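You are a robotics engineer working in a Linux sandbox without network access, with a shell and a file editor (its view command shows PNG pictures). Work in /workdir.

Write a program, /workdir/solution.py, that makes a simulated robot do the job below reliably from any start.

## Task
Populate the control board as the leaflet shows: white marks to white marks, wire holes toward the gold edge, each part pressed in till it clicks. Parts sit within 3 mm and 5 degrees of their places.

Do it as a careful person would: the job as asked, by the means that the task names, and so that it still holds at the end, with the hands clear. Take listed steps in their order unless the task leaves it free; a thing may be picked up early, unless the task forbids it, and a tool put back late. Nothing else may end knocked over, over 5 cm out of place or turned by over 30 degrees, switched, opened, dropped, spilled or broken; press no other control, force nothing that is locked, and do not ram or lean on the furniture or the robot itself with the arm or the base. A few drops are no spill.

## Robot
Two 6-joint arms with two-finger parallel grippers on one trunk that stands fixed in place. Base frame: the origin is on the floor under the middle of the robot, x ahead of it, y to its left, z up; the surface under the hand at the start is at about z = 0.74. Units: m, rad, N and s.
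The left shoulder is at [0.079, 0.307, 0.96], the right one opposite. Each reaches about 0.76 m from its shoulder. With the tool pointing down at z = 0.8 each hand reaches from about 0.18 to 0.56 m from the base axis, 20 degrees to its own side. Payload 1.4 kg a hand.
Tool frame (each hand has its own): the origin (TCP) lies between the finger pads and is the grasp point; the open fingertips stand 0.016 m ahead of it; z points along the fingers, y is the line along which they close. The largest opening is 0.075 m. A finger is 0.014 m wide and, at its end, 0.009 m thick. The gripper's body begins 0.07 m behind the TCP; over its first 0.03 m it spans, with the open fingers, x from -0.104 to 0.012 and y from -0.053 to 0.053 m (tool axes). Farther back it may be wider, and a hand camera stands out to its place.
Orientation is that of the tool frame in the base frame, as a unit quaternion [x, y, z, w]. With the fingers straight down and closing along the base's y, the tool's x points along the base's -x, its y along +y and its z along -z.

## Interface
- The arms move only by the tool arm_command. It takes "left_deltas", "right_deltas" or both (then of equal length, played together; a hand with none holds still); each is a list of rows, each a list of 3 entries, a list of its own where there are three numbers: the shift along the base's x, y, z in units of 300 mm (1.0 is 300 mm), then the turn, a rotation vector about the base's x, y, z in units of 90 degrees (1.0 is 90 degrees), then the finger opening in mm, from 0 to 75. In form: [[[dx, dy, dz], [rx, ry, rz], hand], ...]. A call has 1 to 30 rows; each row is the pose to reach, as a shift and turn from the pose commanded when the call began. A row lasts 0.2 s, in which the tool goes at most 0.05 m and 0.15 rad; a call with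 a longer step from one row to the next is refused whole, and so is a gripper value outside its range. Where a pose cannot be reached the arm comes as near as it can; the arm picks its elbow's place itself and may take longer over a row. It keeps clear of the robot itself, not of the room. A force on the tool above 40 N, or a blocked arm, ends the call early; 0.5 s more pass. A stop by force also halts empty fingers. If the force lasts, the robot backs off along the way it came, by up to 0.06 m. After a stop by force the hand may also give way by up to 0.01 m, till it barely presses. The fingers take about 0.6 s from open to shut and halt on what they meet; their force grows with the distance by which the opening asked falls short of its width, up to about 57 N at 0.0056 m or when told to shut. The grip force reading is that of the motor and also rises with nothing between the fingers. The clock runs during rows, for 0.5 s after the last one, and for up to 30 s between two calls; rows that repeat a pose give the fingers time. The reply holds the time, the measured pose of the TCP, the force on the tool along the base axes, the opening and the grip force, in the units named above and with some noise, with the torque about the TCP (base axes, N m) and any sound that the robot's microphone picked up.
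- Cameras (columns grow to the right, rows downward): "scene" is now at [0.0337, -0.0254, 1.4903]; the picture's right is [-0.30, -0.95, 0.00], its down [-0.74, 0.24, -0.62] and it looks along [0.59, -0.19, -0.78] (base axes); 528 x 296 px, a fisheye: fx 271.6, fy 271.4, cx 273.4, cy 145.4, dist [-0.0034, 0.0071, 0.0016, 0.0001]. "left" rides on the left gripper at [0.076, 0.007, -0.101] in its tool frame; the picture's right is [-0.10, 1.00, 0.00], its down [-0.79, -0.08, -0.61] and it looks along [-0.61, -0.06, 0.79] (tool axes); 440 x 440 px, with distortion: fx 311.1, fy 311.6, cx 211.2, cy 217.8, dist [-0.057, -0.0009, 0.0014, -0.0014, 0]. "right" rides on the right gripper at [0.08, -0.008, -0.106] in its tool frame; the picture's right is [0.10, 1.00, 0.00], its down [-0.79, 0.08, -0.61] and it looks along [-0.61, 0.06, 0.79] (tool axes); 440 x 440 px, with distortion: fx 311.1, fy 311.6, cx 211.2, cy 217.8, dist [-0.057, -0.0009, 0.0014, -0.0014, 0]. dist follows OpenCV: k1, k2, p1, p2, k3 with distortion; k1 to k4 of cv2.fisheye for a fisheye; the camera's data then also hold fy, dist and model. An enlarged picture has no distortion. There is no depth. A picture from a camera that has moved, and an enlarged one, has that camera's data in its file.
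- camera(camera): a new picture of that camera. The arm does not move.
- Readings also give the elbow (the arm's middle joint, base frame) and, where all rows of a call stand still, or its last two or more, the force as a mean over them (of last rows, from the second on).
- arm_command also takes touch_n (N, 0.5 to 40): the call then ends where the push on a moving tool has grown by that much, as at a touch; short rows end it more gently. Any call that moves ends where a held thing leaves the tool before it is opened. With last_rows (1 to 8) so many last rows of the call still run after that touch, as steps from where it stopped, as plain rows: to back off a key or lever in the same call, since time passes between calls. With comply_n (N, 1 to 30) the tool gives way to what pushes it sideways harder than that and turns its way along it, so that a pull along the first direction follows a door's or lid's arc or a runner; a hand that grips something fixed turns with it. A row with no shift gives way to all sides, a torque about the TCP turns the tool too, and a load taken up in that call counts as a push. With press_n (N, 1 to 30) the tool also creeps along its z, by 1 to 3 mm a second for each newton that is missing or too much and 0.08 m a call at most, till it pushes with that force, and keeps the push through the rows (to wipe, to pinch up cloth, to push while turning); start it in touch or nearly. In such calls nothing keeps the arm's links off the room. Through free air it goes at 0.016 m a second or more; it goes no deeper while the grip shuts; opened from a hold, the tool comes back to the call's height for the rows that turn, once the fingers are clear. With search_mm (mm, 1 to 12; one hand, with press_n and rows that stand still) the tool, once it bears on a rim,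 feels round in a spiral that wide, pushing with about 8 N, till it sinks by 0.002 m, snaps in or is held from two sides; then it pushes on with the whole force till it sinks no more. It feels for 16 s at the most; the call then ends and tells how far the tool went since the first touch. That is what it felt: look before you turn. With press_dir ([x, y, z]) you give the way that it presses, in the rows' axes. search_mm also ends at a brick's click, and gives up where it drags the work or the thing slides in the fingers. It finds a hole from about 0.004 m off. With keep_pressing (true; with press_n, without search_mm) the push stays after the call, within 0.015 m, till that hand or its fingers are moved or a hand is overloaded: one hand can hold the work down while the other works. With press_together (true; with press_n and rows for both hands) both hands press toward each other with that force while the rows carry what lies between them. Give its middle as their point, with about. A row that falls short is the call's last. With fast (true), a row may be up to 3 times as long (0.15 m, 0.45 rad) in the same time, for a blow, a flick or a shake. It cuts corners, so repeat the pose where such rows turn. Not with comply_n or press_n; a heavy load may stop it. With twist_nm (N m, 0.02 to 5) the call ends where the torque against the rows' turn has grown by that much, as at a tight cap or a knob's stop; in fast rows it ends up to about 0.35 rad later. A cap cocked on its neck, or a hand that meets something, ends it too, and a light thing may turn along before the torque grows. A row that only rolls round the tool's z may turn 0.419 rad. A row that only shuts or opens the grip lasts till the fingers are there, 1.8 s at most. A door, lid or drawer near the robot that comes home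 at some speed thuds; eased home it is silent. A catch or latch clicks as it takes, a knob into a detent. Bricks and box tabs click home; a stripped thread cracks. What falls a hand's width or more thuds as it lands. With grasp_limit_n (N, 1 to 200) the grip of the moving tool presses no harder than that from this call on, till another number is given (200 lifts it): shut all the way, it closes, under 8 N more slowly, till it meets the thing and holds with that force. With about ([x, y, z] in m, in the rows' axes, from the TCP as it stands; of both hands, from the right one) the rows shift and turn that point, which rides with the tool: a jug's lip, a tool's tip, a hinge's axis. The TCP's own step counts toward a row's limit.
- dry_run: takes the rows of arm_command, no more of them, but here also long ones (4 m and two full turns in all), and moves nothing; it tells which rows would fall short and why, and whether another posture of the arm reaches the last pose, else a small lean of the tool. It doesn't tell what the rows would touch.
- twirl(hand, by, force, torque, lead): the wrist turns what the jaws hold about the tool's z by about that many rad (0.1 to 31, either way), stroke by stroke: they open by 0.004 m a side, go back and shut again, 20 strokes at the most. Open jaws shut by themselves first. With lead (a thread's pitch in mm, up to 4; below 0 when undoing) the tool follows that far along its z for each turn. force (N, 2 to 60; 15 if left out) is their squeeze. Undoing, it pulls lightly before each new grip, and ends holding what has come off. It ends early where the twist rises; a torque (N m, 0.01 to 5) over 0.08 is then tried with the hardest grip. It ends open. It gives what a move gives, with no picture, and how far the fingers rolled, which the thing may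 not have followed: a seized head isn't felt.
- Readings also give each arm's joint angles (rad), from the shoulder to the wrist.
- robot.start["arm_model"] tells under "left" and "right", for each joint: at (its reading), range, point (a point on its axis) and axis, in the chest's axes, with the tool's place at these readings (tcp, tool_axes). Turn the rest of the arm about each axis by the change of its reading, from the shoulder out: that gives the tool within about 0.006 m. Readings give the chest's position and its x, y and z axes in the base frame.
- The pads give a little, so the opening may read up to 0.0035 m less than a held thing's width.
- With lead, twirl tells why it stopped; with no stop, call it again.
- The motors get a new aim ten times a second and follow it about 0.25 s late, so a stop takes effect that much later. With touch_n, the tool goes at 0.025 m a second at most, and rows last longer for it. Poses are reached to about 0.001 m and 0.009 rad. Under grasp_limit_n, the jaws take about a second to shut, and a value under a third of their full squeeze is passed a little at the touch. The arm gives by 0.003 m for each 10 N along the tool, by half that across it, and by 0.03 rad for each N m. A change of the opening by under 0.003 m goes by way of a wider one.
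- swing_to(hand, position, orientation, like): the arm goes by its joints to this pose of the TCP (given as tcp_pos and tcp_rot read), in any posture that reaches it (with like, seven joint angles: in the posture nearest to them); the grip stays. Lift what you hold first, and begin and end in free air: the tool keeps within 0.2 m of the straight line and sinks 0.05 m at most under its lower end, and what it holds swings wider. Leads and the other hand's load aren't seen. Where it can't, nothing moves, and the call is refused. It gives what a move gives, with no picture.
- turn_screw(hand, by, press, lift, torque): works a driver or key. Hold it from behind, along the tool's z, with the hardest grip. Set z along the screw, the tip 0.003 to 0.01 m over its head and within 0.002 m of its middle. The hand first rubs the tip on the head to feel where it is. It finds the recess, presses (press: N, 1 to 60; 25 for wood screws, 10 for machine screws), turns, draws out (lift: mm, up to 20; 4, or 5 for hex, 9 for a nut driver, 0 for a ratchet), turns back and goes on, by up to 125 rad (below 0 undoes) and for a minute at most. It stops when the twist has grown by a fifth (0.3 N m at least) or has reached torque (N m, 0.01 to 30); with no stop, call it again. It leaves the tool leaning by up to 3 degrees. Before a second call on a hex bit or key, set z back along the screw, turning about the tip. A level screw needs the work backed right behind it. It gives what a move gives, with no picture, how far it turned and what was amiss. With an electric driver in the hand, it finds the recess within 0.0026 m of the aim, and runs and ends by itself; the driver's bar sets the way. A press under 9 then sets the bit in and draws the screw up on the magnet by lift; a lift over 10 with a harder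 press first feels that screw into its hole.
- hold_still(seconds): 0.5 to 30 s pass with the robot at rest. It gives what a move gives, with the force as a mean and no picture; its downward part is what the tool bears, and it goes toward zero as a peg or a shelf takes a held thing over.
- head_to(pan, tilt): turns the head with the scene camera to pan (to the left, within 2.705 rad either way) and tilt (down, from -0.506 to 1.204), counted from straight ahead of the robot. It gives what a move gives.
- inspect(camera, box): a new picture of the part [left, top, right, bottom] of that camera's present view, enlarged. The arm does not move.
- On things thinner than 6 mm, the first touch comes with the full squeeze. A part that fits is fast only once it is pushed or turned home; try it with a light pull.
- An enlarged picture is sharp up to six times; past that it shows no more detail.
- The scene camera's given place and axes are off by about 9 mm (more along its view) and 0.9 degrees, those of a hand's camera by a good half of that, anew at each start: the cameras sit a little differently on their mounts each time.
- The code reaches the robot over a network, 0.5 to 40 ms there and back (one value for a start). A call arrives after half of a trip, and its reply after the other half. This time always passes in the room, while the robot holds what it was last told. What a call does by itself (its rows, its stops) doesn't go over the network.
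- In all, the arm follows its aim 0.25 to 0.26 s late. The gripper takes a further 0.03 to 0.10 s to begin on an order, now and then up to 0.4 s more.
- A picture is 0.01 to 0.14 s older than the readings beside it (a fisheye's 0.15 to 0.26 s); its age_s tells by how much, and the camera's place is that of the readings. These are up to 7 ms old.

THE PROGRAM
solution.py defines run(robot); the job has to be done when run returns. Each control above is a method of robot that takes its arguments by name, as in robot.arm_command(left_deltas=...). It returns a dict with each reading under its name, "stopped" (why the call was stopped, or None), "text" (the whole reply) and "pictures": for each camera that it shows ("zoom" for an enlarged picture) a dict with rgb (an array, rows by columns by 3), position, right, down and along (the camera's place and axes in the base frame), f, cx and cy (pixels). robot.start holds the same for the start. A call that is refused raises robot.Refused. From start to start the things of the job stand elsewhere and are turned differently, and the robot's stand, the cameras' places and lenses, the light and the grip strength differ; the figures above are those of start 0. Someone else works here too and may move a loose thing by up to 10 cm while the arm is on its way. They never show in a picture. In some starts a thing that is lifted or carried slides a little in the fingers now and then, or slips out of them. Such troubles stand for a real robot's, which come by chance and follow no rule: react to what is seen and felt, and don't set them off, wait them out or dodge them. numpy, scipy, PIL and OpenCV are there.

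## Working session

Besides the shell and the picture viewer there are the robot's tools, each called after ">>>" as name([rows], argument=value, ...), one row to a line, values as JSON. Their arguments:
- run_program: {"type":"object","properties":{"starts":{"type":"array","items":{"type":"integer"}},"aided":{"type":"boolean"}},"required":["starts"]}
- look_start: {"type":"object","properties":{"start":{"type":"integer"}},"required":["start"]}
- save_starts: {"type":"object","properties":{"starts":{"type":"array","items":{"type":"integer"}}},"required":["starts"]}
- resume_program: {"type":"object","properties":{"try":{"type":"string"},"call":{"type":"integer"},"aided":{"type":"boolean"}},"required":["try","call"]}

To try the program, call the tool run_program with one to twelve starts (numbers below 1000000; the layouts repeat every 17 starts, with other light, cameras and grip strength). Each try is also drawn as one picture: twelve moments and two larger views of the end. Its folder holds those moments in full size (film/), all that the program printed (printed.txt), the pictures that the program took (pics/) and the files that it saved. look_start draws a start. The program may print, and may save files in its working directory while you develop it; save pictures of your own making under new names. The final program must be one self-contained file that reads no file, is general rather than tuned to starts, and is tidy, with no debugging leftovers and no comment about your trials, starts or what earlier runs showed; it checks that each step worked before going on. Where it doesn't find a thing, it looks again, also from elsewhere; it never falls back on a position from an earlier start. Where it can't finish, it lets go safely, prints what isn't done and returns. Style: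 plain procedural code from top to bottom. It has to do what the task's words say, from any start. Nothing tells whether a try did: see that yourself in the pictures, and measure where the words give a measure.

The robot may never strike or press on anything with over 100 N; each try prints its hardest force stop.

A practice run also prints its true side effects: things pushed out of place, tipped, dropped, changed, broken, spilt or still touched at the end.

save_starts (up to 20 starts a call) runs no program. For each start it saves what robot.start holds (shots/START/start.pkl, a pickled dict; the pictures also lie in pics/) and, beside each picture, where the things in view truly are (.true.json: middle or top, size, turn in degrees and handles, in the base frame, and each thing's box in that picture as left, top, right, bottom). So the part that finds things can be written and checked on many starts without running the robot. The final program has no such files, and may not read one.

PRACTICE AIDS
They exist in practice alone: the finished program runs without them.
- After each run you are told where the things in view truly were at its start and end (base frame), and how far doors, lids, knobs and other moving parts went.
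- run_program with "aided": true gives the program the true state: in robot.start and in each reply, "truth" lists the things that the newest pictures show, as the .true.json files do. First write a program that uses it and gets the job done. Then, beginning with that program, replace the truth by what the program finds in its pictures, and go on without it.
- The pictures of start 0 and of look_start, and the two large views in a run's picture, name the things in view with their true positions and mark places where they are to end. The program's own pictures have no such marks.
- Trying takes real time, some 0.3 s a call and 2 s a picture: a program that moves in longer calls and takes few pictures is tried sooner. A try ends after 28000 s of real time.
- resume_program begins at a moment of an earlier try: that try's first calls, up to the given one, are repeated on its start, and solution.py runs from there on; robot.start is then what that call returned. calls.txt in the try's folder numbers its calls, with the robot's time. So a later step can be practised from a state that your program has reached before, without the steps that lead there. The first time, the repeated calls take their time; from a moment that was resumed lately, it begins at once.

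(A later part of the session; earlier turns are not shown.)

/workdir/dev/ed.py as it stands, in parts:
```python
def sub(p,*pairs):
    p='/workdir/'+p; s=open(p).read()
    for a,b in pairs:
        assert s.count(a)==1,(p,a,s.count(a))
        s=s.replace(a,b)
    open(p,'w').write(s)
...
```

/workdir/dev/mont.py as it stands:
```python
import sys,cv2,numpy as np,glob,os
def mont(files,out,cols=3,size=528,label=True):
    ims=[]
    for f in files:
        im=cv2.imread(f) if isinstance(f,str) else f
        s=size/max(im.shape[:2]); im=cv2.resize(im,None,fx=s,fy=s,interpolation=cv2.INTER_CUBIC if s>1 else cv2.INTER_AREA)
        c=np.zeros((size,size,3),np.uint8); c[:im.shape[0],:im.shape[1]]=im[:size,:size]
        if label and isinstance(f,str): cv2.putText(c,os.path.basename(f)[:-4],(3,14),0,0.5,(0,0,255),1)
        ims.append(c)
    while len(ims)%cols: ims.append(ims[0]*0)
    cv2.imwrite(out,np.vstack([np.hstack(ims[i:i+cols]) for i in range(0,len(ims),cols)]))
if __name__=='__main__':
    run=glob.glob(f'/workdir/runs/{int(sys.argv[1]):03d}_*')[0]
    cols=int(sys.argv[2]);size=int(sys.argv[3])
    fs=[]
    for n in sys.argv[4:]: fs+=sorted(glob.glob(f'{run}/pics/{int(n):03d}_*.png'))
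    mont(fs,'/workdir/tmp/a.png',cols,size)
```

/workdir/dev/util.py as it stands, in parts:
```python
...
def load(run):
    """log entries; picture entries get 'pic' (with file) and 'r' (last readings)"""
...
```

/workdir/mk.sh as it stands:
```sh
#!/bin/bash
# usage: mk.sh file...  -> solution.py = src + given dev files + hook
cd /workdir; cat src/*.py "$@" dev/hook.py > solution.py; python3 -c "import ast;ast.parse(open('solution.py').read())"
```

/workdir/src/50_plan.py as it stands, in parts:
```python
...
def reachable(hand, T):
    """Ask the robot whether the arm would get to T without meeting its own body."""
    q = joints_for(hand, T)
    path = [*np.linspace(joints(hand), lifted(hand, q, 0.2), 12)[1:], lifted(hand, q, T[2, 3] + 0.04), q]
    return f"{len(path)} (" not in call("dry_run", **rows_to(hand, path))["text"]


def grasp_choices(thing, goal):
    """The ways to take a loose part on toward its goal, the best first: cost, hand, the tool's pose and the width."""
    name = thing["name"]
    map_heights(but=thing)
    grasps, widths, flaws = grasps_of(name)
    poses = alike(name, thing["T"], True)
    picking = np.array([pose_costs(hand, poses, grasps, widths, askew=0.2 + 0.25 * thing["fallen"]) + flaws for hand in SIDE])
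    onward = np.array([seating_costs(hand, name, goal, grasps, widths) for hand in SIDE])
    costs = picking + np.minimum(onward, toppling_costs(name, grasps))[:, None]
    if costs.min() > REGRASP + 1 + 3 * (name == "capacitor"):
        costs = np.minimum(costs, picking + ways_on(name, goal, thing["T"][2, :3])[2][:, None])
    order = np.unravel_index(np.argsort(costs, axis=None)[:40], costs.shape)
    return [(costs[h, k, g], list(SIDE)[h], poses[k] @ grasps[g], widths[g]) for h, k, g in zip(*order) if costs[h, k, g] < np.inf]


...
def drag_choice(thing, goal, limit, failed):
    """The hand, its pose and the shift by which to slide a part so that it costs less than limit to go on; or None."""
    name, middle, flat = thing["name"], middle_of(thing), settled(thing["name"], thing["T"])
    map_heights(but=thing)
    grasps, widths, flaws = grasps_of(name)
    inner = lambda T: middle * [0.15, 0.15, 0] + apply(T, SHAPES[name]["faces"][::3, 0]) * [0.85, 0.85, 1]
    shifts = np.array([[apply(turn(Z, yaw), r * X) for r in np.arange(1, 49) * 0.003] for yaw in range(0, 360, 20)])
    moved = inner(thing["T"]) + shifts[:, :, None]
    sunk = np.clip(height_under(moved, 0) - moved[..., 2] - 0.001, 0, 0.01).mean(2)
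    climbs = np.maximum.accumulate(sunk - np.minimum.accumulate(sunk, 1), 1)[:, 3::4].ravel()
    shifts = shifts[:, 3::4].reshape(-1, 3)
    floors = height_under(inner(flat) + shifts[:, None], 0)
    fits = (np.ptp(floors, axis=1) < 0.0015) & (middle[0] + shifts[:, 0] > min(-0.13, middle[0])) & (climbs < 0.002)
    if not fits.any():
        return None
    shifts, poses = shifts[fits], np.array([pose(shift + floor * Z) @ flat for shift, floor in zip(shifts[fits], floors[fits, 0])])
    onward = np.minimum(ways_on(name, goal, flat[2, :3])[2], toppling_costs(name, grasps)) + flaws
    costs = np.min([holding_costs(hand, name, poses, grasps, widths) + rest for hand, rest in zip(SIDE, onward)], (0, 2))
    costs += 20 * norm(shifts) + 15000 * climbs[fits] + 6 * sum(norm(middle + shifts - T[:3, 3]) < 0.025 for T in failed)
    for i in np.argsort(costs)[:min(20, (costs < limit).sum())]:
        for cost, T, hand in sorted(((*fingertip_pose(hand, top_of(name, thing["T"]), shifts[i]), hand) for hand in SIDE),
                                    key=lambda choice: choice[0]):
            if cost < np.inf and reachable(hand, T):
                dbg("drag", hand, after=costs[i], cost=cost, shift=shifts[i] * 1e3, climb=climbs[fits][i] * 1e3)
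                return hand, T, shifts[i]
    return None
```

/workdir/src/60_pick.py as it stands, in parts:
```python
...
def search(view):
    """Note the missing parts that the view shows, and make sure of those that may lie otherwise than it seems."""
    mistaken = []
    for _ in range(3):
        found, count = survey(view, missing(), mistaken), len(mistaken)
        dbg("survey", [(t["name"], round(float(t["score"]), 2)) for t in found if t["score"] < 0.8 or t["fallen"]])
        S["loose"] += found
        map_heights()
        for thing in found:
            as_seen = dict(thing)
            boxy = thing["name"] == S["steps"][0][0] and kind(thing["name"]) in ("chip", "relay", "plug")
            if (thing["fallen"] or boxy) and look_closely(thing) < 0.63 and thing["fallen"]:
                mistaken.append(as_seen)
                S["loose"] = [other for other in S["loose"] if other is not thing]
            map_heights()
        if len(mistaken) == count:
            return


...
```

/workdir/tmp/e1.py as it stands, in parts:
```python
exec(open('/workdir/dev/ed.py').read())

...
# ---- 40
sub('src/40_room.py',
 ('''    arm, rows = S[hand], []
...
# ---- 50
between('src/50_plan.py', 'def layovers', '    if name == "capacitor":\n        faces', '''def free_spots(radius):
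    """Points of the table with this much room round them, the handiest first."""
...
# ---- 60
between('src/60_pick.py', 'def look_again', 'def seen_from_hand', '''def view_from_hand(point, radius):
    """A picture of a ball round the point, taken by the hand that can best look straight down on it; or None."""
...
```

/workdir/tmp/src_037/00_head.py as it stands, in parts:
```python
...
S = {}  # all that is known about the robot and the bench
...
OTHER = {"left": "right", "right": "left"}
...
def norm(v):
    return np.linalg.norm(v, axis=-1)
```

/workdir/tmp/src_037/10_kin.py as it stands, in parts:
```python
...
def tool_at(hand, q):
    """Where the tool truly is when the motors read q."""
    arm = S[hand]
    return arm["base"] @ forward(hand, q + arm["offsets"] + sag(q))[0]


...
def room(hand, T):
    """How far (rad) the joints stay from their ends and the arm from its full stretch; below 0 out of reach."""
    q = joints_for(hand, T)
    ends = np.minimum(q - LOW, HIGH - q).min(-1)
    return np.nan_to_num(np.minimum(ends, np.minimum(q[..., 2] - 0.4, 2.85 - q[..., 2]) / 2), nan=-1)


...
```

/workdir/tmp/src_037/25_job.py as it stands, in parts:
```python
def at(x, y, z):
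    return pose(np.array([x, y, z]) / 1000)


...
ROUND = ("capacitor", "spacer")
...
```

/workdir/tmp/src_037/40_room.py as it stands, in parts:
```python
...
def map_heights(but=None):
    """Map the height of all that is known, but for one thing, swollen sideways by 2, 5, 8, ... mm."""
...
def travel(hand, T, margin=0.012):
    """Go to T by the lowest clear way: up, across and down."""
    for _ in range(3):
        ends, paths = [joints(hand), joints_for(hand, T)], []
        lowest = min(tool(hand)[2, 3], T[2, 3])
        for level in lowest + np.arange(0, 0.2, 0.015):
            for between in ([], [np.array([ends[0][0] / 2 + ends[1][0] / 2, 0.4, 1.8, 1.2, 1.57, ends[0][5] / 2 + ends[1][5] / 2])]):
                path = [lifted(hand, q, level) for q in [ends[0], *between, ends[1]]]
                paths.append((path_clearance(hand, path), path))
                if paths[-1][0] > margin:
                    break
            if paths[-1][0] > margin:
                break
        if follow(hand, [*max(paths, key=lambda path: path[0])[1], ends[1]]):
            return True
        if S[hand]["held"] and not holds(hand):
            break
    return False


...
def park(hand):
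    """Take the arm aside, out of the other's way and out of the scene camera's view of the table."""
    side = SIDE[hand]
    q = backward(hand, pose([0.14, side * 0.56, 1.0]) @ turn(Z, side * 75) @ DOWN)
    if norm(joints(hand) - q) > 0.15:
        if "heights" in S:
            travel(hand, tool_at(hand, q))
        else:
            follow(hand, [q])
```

```bash
cd /workdir; cat > tmp/x.py <<'E'
exec(open('/workdir/dev/at.py').read())
d=pickle.load(open('runs/038_start52/log.pkl','rb')); L=d['log']; s=pickle.loads(d['S'])
np.set_printoptions(precision=1,suppress=True,linewidth=200)
for e in L[34:]: print(e['n'],e['name'],{k:v for k,v in e['args'].items() if 'deltas' not in k},e.get('stopped'),e.get('right_joint angles'), e['arms']['right']['fit']*1e3)
print(s['right']['fit']*1e3,len(s['right']['views']))
for q,T,c in s['right']['views']: print(q,T[:3,3]*1e3,np.sqrt(np.diag(c))*1e3)
print(s['base'][:3,3]*1e3, s['right']['base']*1e3)
E
python3 tmp/x.py; ls runs/038_start52/pics | tail -4; cat src/20_board.py | sed -n 40,122p | cut -c1-160
```

```text
35 camera {'camera': 'left'} None None [0. 0. 0. 0. 0. 0. 0. 0. 0. 0. 0. 0. 0. 0. 0. 0. 0. 0.]
36 arm_command {'comply_n': 30} None [-1.278, 0.173, 0.0, 1.562, 1.408, 1.571, 0.031] [0. 0. 0. 0. 0. 0. 0. 0. 0. 0. 0. 0. 0. 0. 0. 0. 0. 0.]
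37 arm_command {'comply_n': 30} None [0.524, 0.452, 0.0, 1.655, 0.7, 1.204, 0.188] [0. 0. 0. 0. 0. 0. 0. 0. 0. 0. 0. 0. 0. 0. 0. 0. 0. 0.]
38 inspect {'camera': 'right', 'box': [113, 54, 289, 230]} None None [0. 0. 0. 0. 0. 0. 0. 0. 0. 0. 0. 0. 0. 0. 0. 0. 0. 0.]
39 arm_command {'comply_n': 30} None [0.831, 0.824, 0.0, 1.169, 0.958, 1.688, -0.351] [ -1.   -7.1  -3.5 -63.4  26.7  26.7   0.7  -7.    0.7   7.    3.5  -3.2   1.9  -6.8  -5.4 -22.9  -1.7   5.2]
40 inspect {'camera': 'right', 'box': [89, 32, 301, 244]} None None [ -1.   -7.1  -3.5 -63.4  26.7  26.7   0.7  -7.    0.7   7.    3.5  -3.2   1.9  -6.8  -5.4 -22.9  -1.7   5.2]
[ -1.9  -7.   -3.4 -73.4  25.9  27.5  -0.7   0.9   1.4   1.8   0.5  -6.7  -2.   -6.   -7.5 -29.4   0.9   2.1] 2
[0.5 0.5 1.7 0.7 1.2 0.2] [-155.3 -182.7  216. ] [0.5 0.6 0.3 0.2 0.1 0.2]
[ 0.8  0.8  1.2  1.   1.7 -0.4] [-109.6 -124.   195.7] [0.5 0.7 0.3 0.1 0.1 0.1]
[-438.4  -70.8 -756. ] [[ 999.9    7.9   -5.8 -462.1]
 [  -8.1 1000.     2.   -71.6]
 [   5.8   -1.9 1000.  -753.9]
 [   0.     0.     0.  1000. ]]
047_zoom.json
047_zoom.png
049_zoom.json
049_zoom.png
    """How the pixels of points move (n, 2, 6) when the points are nudged about the pivot."""
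    d = apply(inv(view["T"]), points)
    A = np.zeros((len(d), 2, 3))
    A[:, 0, 0] = A[:, 1, 1] = 1 / d[:, 2]
    A[:, :, 2] = -d[:, :2] / d[:, 2:] ** 2
    A = view["f"] * A @ view["T"][:3, :3].T
    return np.concatenate([np.cross((points - pivot)[:, None], A), A], 2)


def top_view(view, corner, size, step, height):
    """The picture as seen from straight above; the row grows toward -x and the column toward -y."""
    K = np.array([[view["f"], 0, view["c"][0]], [0, view["f"], view["c"][1]], [0, 0, 1]])
    grid = np.c_[-step * Y, -step * X, np.r_[corner, height] - view["T"][:3, 3]]
    shape = round(size[1] / step), round(size[0] / step)
    return cv2.warpPerspective(view["rgb"], K @ view["T"][:3, :3].T @ grid, shape,
                               flags=cv2.INTER_CUBIC | cv2.WARP_INVERSE_MAP)


def bright_dots(view):
    """The pixels of small bright dots on green ground, the clearest first."""
    step, corner = 0.00025, np.array([0.1, 0.14])
    top = top_view(view, corner, 2 * corner, step, 0).astype(np.float32)
    red, green, blue = cv2.split(top)
    soft = cv2.GaussianBlur(red, (0, 0), 2.4)
    xx, yy, xy = (cv2.Sobel(soft, -1, *order) for order in ((2, 0), (0, 2), (1, 1)))
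    peak = -(xx + yy) / 2 - np.hypot((xx - yy) / 2, xy)
    ground = cv2.blur(np.float32((green > 1.06 * red + 3) & (green > 1.06 * blue)), (21, 21)) > 0.55
    i, j = np.nonzero(((peak == cv2.dilate(peak, np.ones((5, 5)))) & (peak > 2.3) & ground)[1:-1, 1:-1])
    best = np.argsort(-peak[i + 1, j + 1])[:220]
    i, j = i[best] + 1, j[best] + 1
    fine = [(a - b) / (2 * (a + b - 2 * peak[i, j]) - 1e-9)
            for a, b in ((peak[i - 1, j], peak[i + 1, j]), (peak[i, j - 1], peak[i, j + 1]))]
    return project(view, np.c_[corner - step * np.c_[i + fine[0], j + fine[1]], 0 * i])


def fit_vias(view, pixels, pairs, prior, doubt, tolerances):
    """Move the view's camera till its dots lie on vias; gives the view, its covariance and the matches' count."""
    view, weight = dict(view), np.linalg.inv(doubt)
    for tolerance in tolerances:
        if pairs is None:
            distance, index = VIA_TREE.query(on_plane(view, pixels, 0), distance_upper_bound=tolerance)
            pairs = VIAS[index[distance < 1]], pixels[distance < 1]
        (points, seen), pairs = pairs, None
        for _ in range(3):
            miss = project(view, points) - seen
            J = -pixel_slopes(view, points, view["T"][:3, 3]).reshape(-1, 6)
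            w = np.repeat(1 / (0.3 ** 2 + 0.3 * (miss ** 2).sum(1)), 2)
            H = J.T @ (J * w[:, None]) + weight
            view["T"] = nudge(view["T"], -np.linalg.solve(H, J.T @ (w * miss.ravel()) + weight @ gap(prior, view["T"])))
    return view, np.linalg.inv(H), int((norm(miss) < 0.7).sum())


def register(view, doubt, reach):
    """Find the camera's pose from the vias in its picture, which may lie up to reach from where they are expected.

    Gives the corrected view and its covariance, or None.
    """
    pixels = bright_dots(view)
    dots, guesses = on_plane(view, pixels, 0), []
    for dot in dots[:30]:
        near = norm(dots - dot) < 0.03
        anchors = VIAS[norm(VIAS - dot) < reach]
        if near.sum() < 5 or not len(anchors):
            continue
        for degrees in (-6, -3, 0, 3, 6) if reach > 0.01 else (0,):
            for scale in (0.93, 1, 1.07) if reach > 0.01 else (1,):
                pattern = scale * apply(turn(Z, degrees), dots[near] - dot)
                distance, index = VIA_TREE.query(anchors[:, None] + pattern, distance_upper_bound=0.0015)
                score = np.exp(-(distance / 0.001) ** 2).sum(1)
                k = score.argmax()
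                guesses.append((score[k], (VIAS[index[k][distance[k] < 1]], pixels[near][distance[k] < 1])))
    fits = [fit_vias(view, pixels, pairs, view["T"], doubt, (0, 0.0015, 0.001, 0.0006))
            for _, pairs in sorted(guesses, key=lambda guess: -guess[0])[:8]]
    if not fits:
        return None
    best = max(fits, key=lambda fit: fit[2])[0]
    best, cover, count = fit_vias(best, bright_dots(best), None, view["T"], doubt, (0.0007, 0.0005))
    return (best, cover) if count >= (20 if reach > 0.01 else 10) else None


def spread(radians, metres):
    return np.diag(np.repeat([radians, metres], 3) ** 2)
```

```bash
cd /workdir; awk '$1>=651 && $1<=760' runs/038_start57/dbg.txt | grep -vE "board" | cut -c1-170 | head -50; grep -n "=====" runs/038_start59/dbg.txt | tail -3;  awk '$1>=851 && $1<=900' runs/038_start59/dbg.txt | grep -vE "board" | cut -c1-170 | head -24
```

```text
651 left clicked=True
651 ===== spacer
692 drag right after=0.24 cost=0.00 shift=[-9.2  7.7  0. ] climb=0.00
695 seen spacer score=0.88 shift=[ 0.3 -0.4  0.3] yaw=0
700    dragged miss=[-0.1 -0.3 -0.1] felt=[1.2 0.8 4.6]
701    dragged miss=[-6.7  6.1  0.1] felt=[0.7 1.9 2.5]
702    dragged miss=[-8.6  2.3 -5.7] felt=[-0.6 -0.2  0.6]
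713    fallen spacer score=0.46 share=0.39 at=[ 177.4 -143.6   -1.6]
713    fallen spacer score=0.44 share=0.26 at=[-143.4 -382.1   -9.8]
713    fallen spacer score=0.46 share=0.61 at=[211.   84.7  -9.1]
713    fallen spacer score=0.46 share=0.02 at=[ -84.5 -305.5   -7.5]
713    fallen spacer score=0.36 share=0.09 at=[300.8 258.8  -6.4]
713    fallen spacer score=0.46 share=0.35 at=[-99.1 286.   -1.6]
713 survey [('spacer', 0.69)]
714 choice right cost=13.70 tilt=-5.00 width=12.00 at=[  43. -176.  -10.]
718 seen spacer score=0.89 shift=[-0.4  1.2 -0.3] yaw=-0.95
720 down miss=[ 3.  -4.5  0.   2.1  1.9 -0.2] height=0.60 spare=10
721 shut gap=10.80 width=12.00
725 set down cost=13.69 at=[  59.6 -180.7    0. ] miss=[-10.9  11.1   3.4  -3.   -1.8  -0.1]
727 layover (np.int64(58), np.int64(0), np.int64(0))
730 choice right cost=13.73 tilt=-10.00 width=12.00 at=[  60. -180.  -10.]
733 seen spacer score=0.86 shift=[-2.3 -3.5  0.5] yaw=0.69
735 down miss=[ 0.8  0.4 -3.2  0.7 -0.1 -1.4] height=0.60 spare=10
736 shut gap=10.80 width=12.00
740 set down cost=13.71 at=[  60.3 -179.6    1.2] miss=[-1.9  5.7  3.8 -1.  -0.1 -1. ]
742 layover (np.int64(58), np.int64(0), np.int64(0))
745 choice right cost=13.73 tilt=-10.00 width=12.00 at=[  60. -180.  -10.]
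748 seen spacer score=0.87 shift=[-3.3  0.6  1. ] yaw=0.90
750 down miss=[-1.3 -2.4  4.6  0.3 -0.8 -2. ] height=0.60 spare=10
751 shut gap=10.20 width=12.00
755 set down cost=13.71 at=[  59.4 -181.1    0.8] miss=[ 1.3  2.3 -4.1 -1.9 -1.6 -0.4]
757 layover (np.int64(58), np.int64(0), np.int64(0))
760 choice right cost=13.73 tilt=-10.00 width=12.00 at=[  60. -180.  -10.]
345:722 ===== spacer
371:851 ===== spacer
396:902 ===== display
851 left clicked=True
851 ===== spacer
852 choice left cost=10.65 tilt=-35.00 width=12.00 at=[  53.3 -175.7  -10. ]
856 seen spacer score=0.79 shift=[-2.4 -2.8  0.5] yaw=-0.07
858 down miss=[-1.7  1.7  2.7 -0.1  0.1  1.1] height=0.60 spare=10
859 shut gap=10.70 width=12.00
863 set down cost=10.38 at=[-84.4 382.5   0.5] miss=[-1.5 -4.1  1.8  0.9  1.2  1.5]
865 layover (np.int64(152), np.int64(0), np.int64(0))
866 choice left cost=7.11 tilt=-55.00 width=12.00 at=[-80. 380. -10.]
869 seen spacer score=0.79 shift=[ 1.8 -0.7 -0.1] yaw=1.02
871 down miss=[-9.8 -9.4  1.2  0.5 -2.   1. ] height=0.60 spare=10
872 shut gap=10.60 width=12.00
877 set down cost=3.27 at=[ -2.  207.6   5.3] miss=[-12.5  -4.    7.5  -0.2   0.8   1.7]
879 layover (np.int64(156), np.int64(0), np.int64(1))
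880 choice left cost=0.00 tilt=0.00 width=12.00 at=[  0.  200.   -1.7]
884 seen spacer score=0.90 shift=[ 1.1 -0.7  0.7] yaw=0
887 down miss=[ 0.7 -7.2 -1.   1.2 -0.5  1.9] height=9.40 spare=10
889 down again miss=[ -1.9 -17.9  -1.    3.8  -1.    2.9]
890 shut gap=10.30 width=12.00
894 grasp score=0.68 change=[-0.9 12.5  0.2 -0.2 -0.7 -0.2]
898 entered miss=[-0.4 -0.5  6. ] tilt=-0.71
899       ! snap None []
899 pressed force=5 miss=[ 1.3  2.5 -4.4 -0.9 -1.6 -0.6] felt=[0.4 0.6 2.9]
900 eased miss=[ 4.5 -0.  -6.4 -0.4 -2.   0.2] felt=[ 2.9 -1.6 -1.9]
```

```bash
cd /workdir; cat > tmp/x.py <<'E'
import pickle,glob,collections,re
for run in sorted(glob.glob('runs/038_start*')):
    L=pickle.load(open(run+'/log.pkl','rb'))['log']
    bad=[(e['n'],list(e['args'])[0][:5],e['text']) for e in L if e['name']=='dry_run' and '%d ('%len(list(e['args'].values())[0]) in e['text']]
    if bad: print(run,len(bad),[b[:2] for b in bad[:2]],bad[-1][0],bad[0][2][:260].replace('\n',' '))
E
python3 tmp/x.py; grep -h " drag " runs/038*/dbg.txt | cut -c1-150
```

```text
runs/038_start51 5 [(107, 'right'), (108, 'right')] 224 right hand would fall short: row 11, 12, 13 (row 11: the arm would meet the other arm; short by 0.053 m and 0.279 rad; no clear posture reaches the last pose from here)
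runs/038_start53 34 [(128, 'right'), (129, 'right')] 717 right hand would fall short: row 10, 11, 12, 13 (row 10: the arm would meet the other arm; short by 0.012 m and 0.052 rad; no clear posture reaches the last pose from here; it does with the tool turned by [0.471, 0.017, 0.227] rad about the base axes)
runs/038_start54 25 [(122, 'right'), (123, 'right')] 362 right hand would fall short: row 11, 12, 13 (row 11: the arm would meet the other arm; short by 0.035 m and 0.122 rad; no clear posture reaches the last pose from here; it does with the tool turned by [0.506, 0.14, -0.017] rad about the base axes)
runs/038_start56 65 [(583, 'left_'), (584, 'left_')] 690 left hand would fall short: row 9, 10, 11, 12, 13 (row 9: the arm would meet the other arm; short by 0.039 m and 0.035 rad; no clear posture reaches the last pose from here)
runs/038_start57 104 [(583, 'left_'), (584, 'left_')] 894 left hand would fall short: row 9, 10, 11, 12, 13 (row 9: the arm would meet the other arm; short by 0.062 m and 0.052 rad; no clear posture reaches the last pose from here)
runs/038_start58 6 [(143, 'right'), (144, 'right')] 148 right hand would fall short: row 11, 12, 13 (row 11: the arm would meet the other arm; short by 0.053 m and 0.192 rad; no clear posture reaches the last pose from here)
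runs/038_start59 91 [(572, 'left_'), (573, 'left_')] 802 left hand would fall short: row 12, 13 (row 12: the arm would meet the other arm; short by 0.154 m and 0.332 rad; no clear posture reaches the last pose from here; it does with the tool turned by [-0.401, -0.017, -0.332] rad about the base axes)
runs/038_start60 11 [(334, 'right'), (335, 'right')] 365 right hand would fall short: row 11, 12, 13 (row 11: the arm would meet the other arm; short by 0.028 m and 0.035 rad; no clear posture reaches the last pose from here; it does with the tool turned by [0.384, 0.227, 0.297] rad about the base axes)
runs/038_start61 20 [(105, 'right'), (106, 'right')] 639 right hand would fall short: row 10, 11, 12, 13 (row 10: the arm would meet the other arm; short by 0.008 m and 0.035 rad; no clear posture reaches the last pose from here)
runs/038_start62 4 [(124, 'right'), (125, 'right')] 127 right hand would fall short: row 10, 11, 12, 13 (row 10: the arm would meet the other arm; short by 0.051 m and 0.297 rad; no clear posture reaches the last pose from here)
406 drag right after=1.24 cost=0.00 shift=[-12.   0.   0.] climb=0.00
691 drag right after=0.74 cost=11.03 shift=[-11.3   4.1   0. ] climb=0.00
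452 drag right after=4.65 cost=0.11 shift=[-18.4  15.4   0. ] climb=0.00
692 drag right after=0.24 cost=0.00 shift=[-9.2  7.7  0. ] climb=0.00
803 drag right after=1.14 cost=0.47 shift=[-9.2  7.7  0. ] climb=0.00
```

```bash
cd /workdir; cat > tmp/e.py <<'E'
exec(open('/workdir/dev/ed.py').read())
sub('src/40_room.py',
('''        if "heights" in S:
            travel(hand, tool_at(hand, q))
''','''        if "heights" in S:
            heights = S["heights"]
            map_heights()
            travel(hand, tool_at(hand, q))
            S["heights"] = heights
'''),
('''    """Go to T by the lowest clear way: up, across and down."""
    for _ in range(3):
''','''    """Go to T by the lowest clear way: up, across and down; tells whether the tool got there."""
    for _ in range(3 if room(hand, T) > 0 else 0):
'''))
sub('src/50_plan.py',
('''    """Ask the robot whether the arm would get to T without meeting its own body."""
''','''    """Take the other arm aside, and ask the robot whether this one would get to T without meeting its body."""
    park(OTHER[hand])
'''),
('''    costs += 20 * norm(shifts) +''','''    costs += 10 * (name in ROUND and abs(flat[2, 2]) > 0.9)  # it may topple
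    costs += 20 * norm(shifts) +'''))
sub('src/60_pick.py',
('''    map_heights()
    park(OTHER[hand])
    map_heights(but=thing)
''','''    map_heights(but=thing)
'''))
E
python3 tmp/e.py; awk '$1>=339 && $1<=470' runs/038_start54/dbg.txt | cut -c1-150 | head -90
```

```text
339 left clicked=True
339 ===== black relay
363 choice left cost=2.39 tilt=-45.03 width=21.00 at=[162.  -68.5  -1.3]
367 seen black relay score=0.87 shift=[2.6 0.2 0.3] yaw=0.64
371 down miss=[ 0.4 -0.   1.1  0.2  0.5  2.2] height=13.51 spare=10
373 down again miss=[ 0.5 -2.6  0.3  1.3 -1.5  1.2]
374 shut gap=20.20 width=21.00
378 grasp score=0.72 change=[-0.8  3.6 -1.9 -1.3  0.2 -0.1]
383 board ok=False
383 entered miss=[-0.7 -1.2  3.3] tilt=-45.21
388 board ok=True
388 entered miss=[-0.7  1.   5.3] tilt=-45.21
389 pressed force=5 miss=[ 4.9  4.5  2.5 -1.2  0.9  4.1] felt=[-1.2  1.4  6.2]
390 pressed force=12 miss=[11.2  6.8  4.6 -1.7  2.1  2. ] felt=[-0.4 -0.4 13.8]
391 pressed force=19 miss=[15.8 15.5  4.7 -4.2  3.4 -0.7] felt=[-1.   1.3 21.3]
392 eased miss=[-5.4  5.1  2.4 -1.1 -0.2  5.2] felt=[ 2.6 -0.9  0.8]
395 wiggle travel=9.42
398 grasp score=0.61 change=[-6.9 15.3 -5.  -0.5  0.   0.3]
402 board ok=False
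402 entered miss=[-0.9  0.6  4.5] tilt=-46.08
403 pressed force=5 miss=[ 2.2  9.1  4.  -1.6  0.6  3.3] felt=[ 0.  -0.1  6.9]
404 pressed force=12 miss=[ 4.  12.6  4.1 -2.3  1.   1.5] felt=[-0.4  0.2 13.8]
405 pressed force=19 miss=[ 9.8 23.2  5.1 -6.   2.5 -1.4] felt=[ 0.1  1.7 21.1]
406 eased miss=[-12.2  10.2   1.7  -2.2  -1.3   5.1] felt=[ 1.5 -0.9 -0.4]
409 wiggle travel=15.04
412 grasp score=0.52 change=[  3.5 -16.5   0.1   0.1  -0.1   0.3]
415 entered miss=[1.7 0.2 4.4] tilt=-45.13
419 board ok=False
419 entered miss=[1.2 0.3 5.6] tilt=-45.13
422 board ok=False
422 entered miss=[ 0.3 -0.9  4.8] tilt=-45.13
423 pressed force=5 miss=[-1.  -3.6  1.6 -0.4 -0.1  3.3] felt=[ 0.4 -0.6  7.6]
424 pressed force=12 miss=[ 6.4 -3.1  4.6 -0.8  1.3  0.8] felt=[ 1.3  0.4 14. ]
425 pressed force=19 miss=[10.7  9.1  5.9 -2.3  3.  -0.4] felt=[ 0.  -0.2 19.6]
426 eased miss=[-6.   6.7  4.  -1.2  1.1  4.6] felt=[-4.3  1.6  0.3]
429 wiggle travel=14.13
432 grasp score=0.66 change=[ 2.8  1.4  0.8  0.3  0.  -0.4]
437 board ok=False
437 entered miss=[ 0.4 -0.1  5.5] tilt=-45.22
438 pressed force=5 miss=[ 0.5  1.5  4.7 -0.8  0.9  3.8] felt=[-2.2  0.9  6.1]
439 pressed force=12 miss=[ 6.6  3.   7.7 -1.1  1.5  2.3] felt=[ 0.   0.1 13.9]
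440 pressed force=19 miss=[12.8 13.  11.3 -2.1  4.1  0.1] felt=[-1.6 -0.3 21.6]
441 eased miss=[-9.3  1.6  8.5  0.2  0.3  5.4] felt=[-1.2 -0.1  0.7]
444 wiggle travel=14.13
447 grasp score=0.73 change=[ 0.2  1.3 -3.4  0.2  0.  -0.2]
452 board ok=False
452 entered miss=[1.  0.7 4.9] tilt=-45.29
455 board ok=False
455 entered miss=[ 0.6 -0.7  4.6] tilt=-45.29
456 pressed force=5 miss=[-4.1 -3.1  1.9  0.  -0.1  3.4] felt=[ 1.2 -0.6  7.5]
457 pressed force=12 miss=[-1.1  0.1  4.3 -0.9  0.7  1.9] felt=[ 0.3  0.3 14.2]
458 pressed force=19 miss=[ 5.5  7.4  3.9 -3.5  2.5 -1. ] felt=[-0.7 -0.2 20.6]
459 eased miss=[-18.8  -9.2   2.1   0.2  -0.8   4.7] felt=[ 3.7 -2.4  1.2]
462 wiggle travel=12.03
465 grasp score=0.56 change=[-0.8 -4.  -3.8 -0.6  0.  -0.1]
469 entered miss=[-1.8 -1.1  3.8] tilt=-45.06
```

```bash
cd /workdir; awk '$1>=469 && $1<=495' runs/038_start54/dbg.txt | cut -c1-150 | head -14; cat dev/pic.py | head -30; python3 dev/pic.py 4 400 038_start54 d378 d398 382 383 388 402 d465 472
```

```text
469 entered miss=[-1.8 -1.1  3.8] tilt=-45.06
474 board ok=True
474 entered miss=[0.1 0.2 6.6] tilt=-45.06
475 pressed force=5 miss=[-2.2  1.   0.3 -0.3  0.3  4.2] felt=[2.  0.3 6.2]
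476       ! snap None []
476 pressed force=12 miss=[ 3.8 -4.6 -2.2 -1.8  1.2 -1.8] felt=[-0.2 -0.7 11.7]
477 eased miss=[-7.5 -7.2 -2.8 -0.3  0.1  0.4] felt=[-0.7  0.8  0.3]
479 left clicked=True
479 ===== red fuse
480 choice right cost=1.02 tilt=15.00 width=19.00 at=[ -29.4 -433.6  -13.3]
486 seen red fuse score=0.94 shift=[-0.5 -0.5 -0.1] yaw=-0.16
488 down miss=[-4.1 -0.2 -1.1 -0.8 -0.9  0.4] height=0.60 spare=10
489 shut gap=17.50 width=19.00
491 grasp score=0.78 change=[ 0.3  2.2 -9.8  2.   0.1  1.1]
import sys,glob,pickle,os
sys.path.insert(0,'/workdir/dev')
from mont import mont
def files(run):
    d='/workdir/runs/'+run; L=pickle.load(open(d+'/log.pkl','rb'))['log']
    fs=[f for f in sorted(glob.glob(d+'/pics/*.png'),key=lambda f:int(os.path.basename(f).split('_')[0])) if not os.path.basename(f).startswith('000_')]
    ns=[e['n'] for e in L for c in e['pics']]
    return dict(zip(ns,fs)),L
if __name__=='__main__':
    out=[]
    for a in sys.argv[3:]:
        if '_start' in a: run=a; F,_=files(run); continue
        out.append(glob.glob('/workdir/runs/%s/d%04d_*.jpg'%(run,int(a[1:])))[0] if a[0]=='d' else F[int(a)])
    mont(out,'/workdir/tmp/a.png',int(sys.argv[1]),int(sys.argv[2]))Traceback (most recent call last):
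  File "/workdir/dev/pic.py", line 13, in <module>
    out.append(glob.glob('/workdir/runs/%s/d%04d_*.jpg'%(run,int(a[1:])))[0] if a[0]=='d' else F[int(a)])
                                                                                               ~^^^^^^^^
KeyError: 382
```

View /workdir/tmp/a.png

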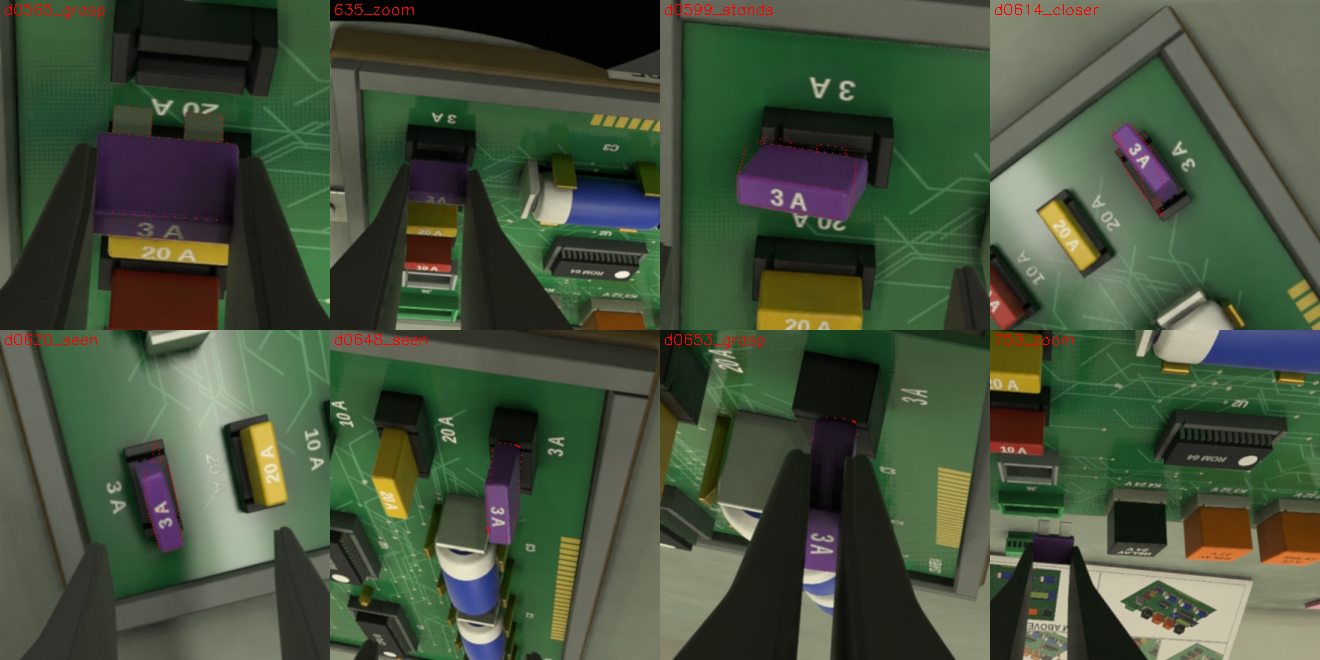

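```bash
cd /workdir; python3 dev/pic.py 4 400 038_start54 d378 d398 d432 383 388 402 d465 474
```

```text
(no output)
```

View /workdir/tmp/a.png

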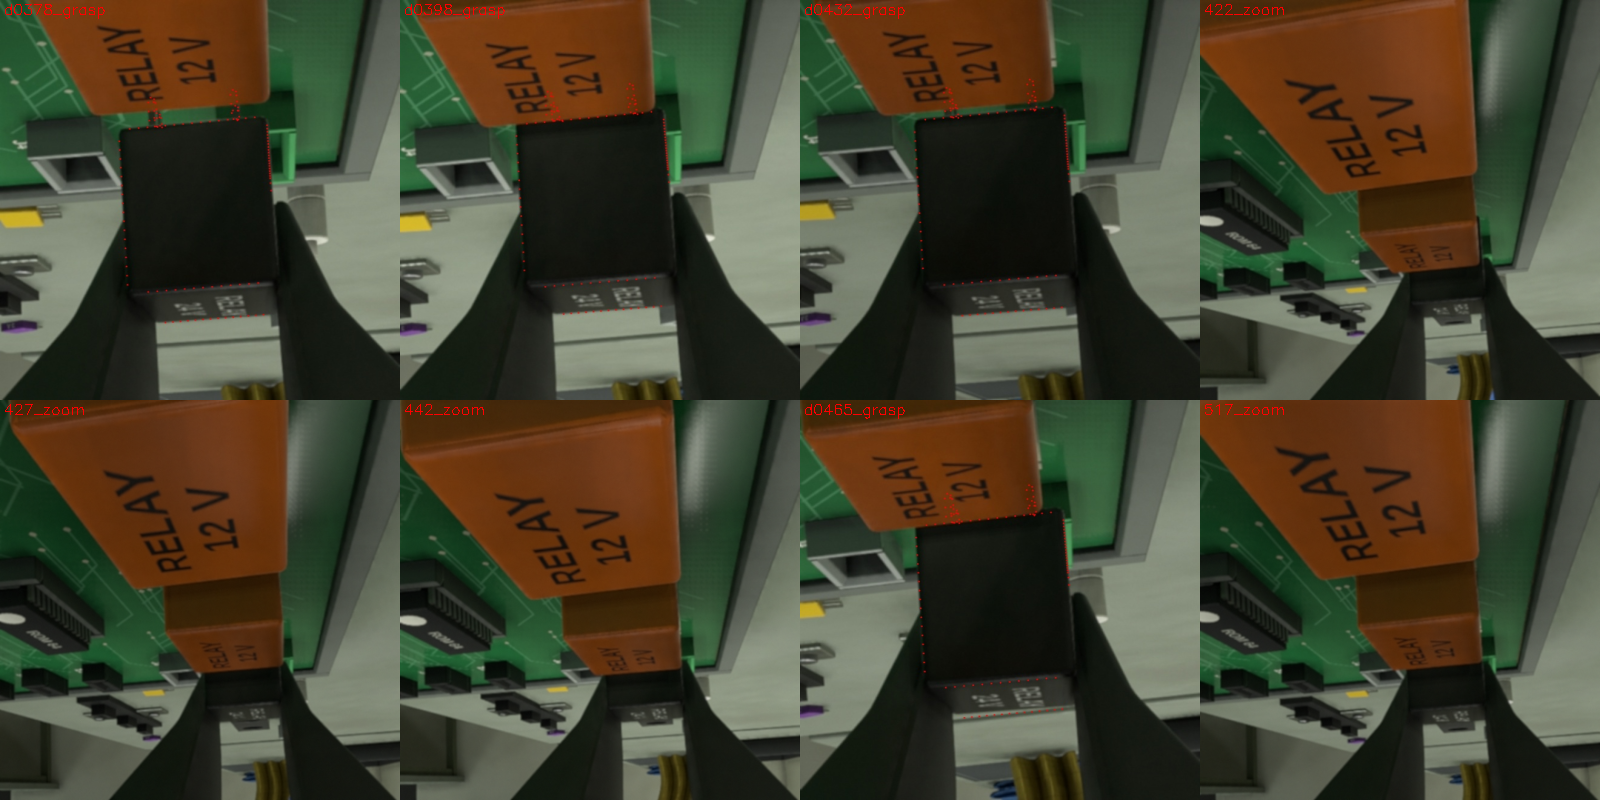

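```bash
cd /workdir; ./mk.sh
```

```text
(no output)
```

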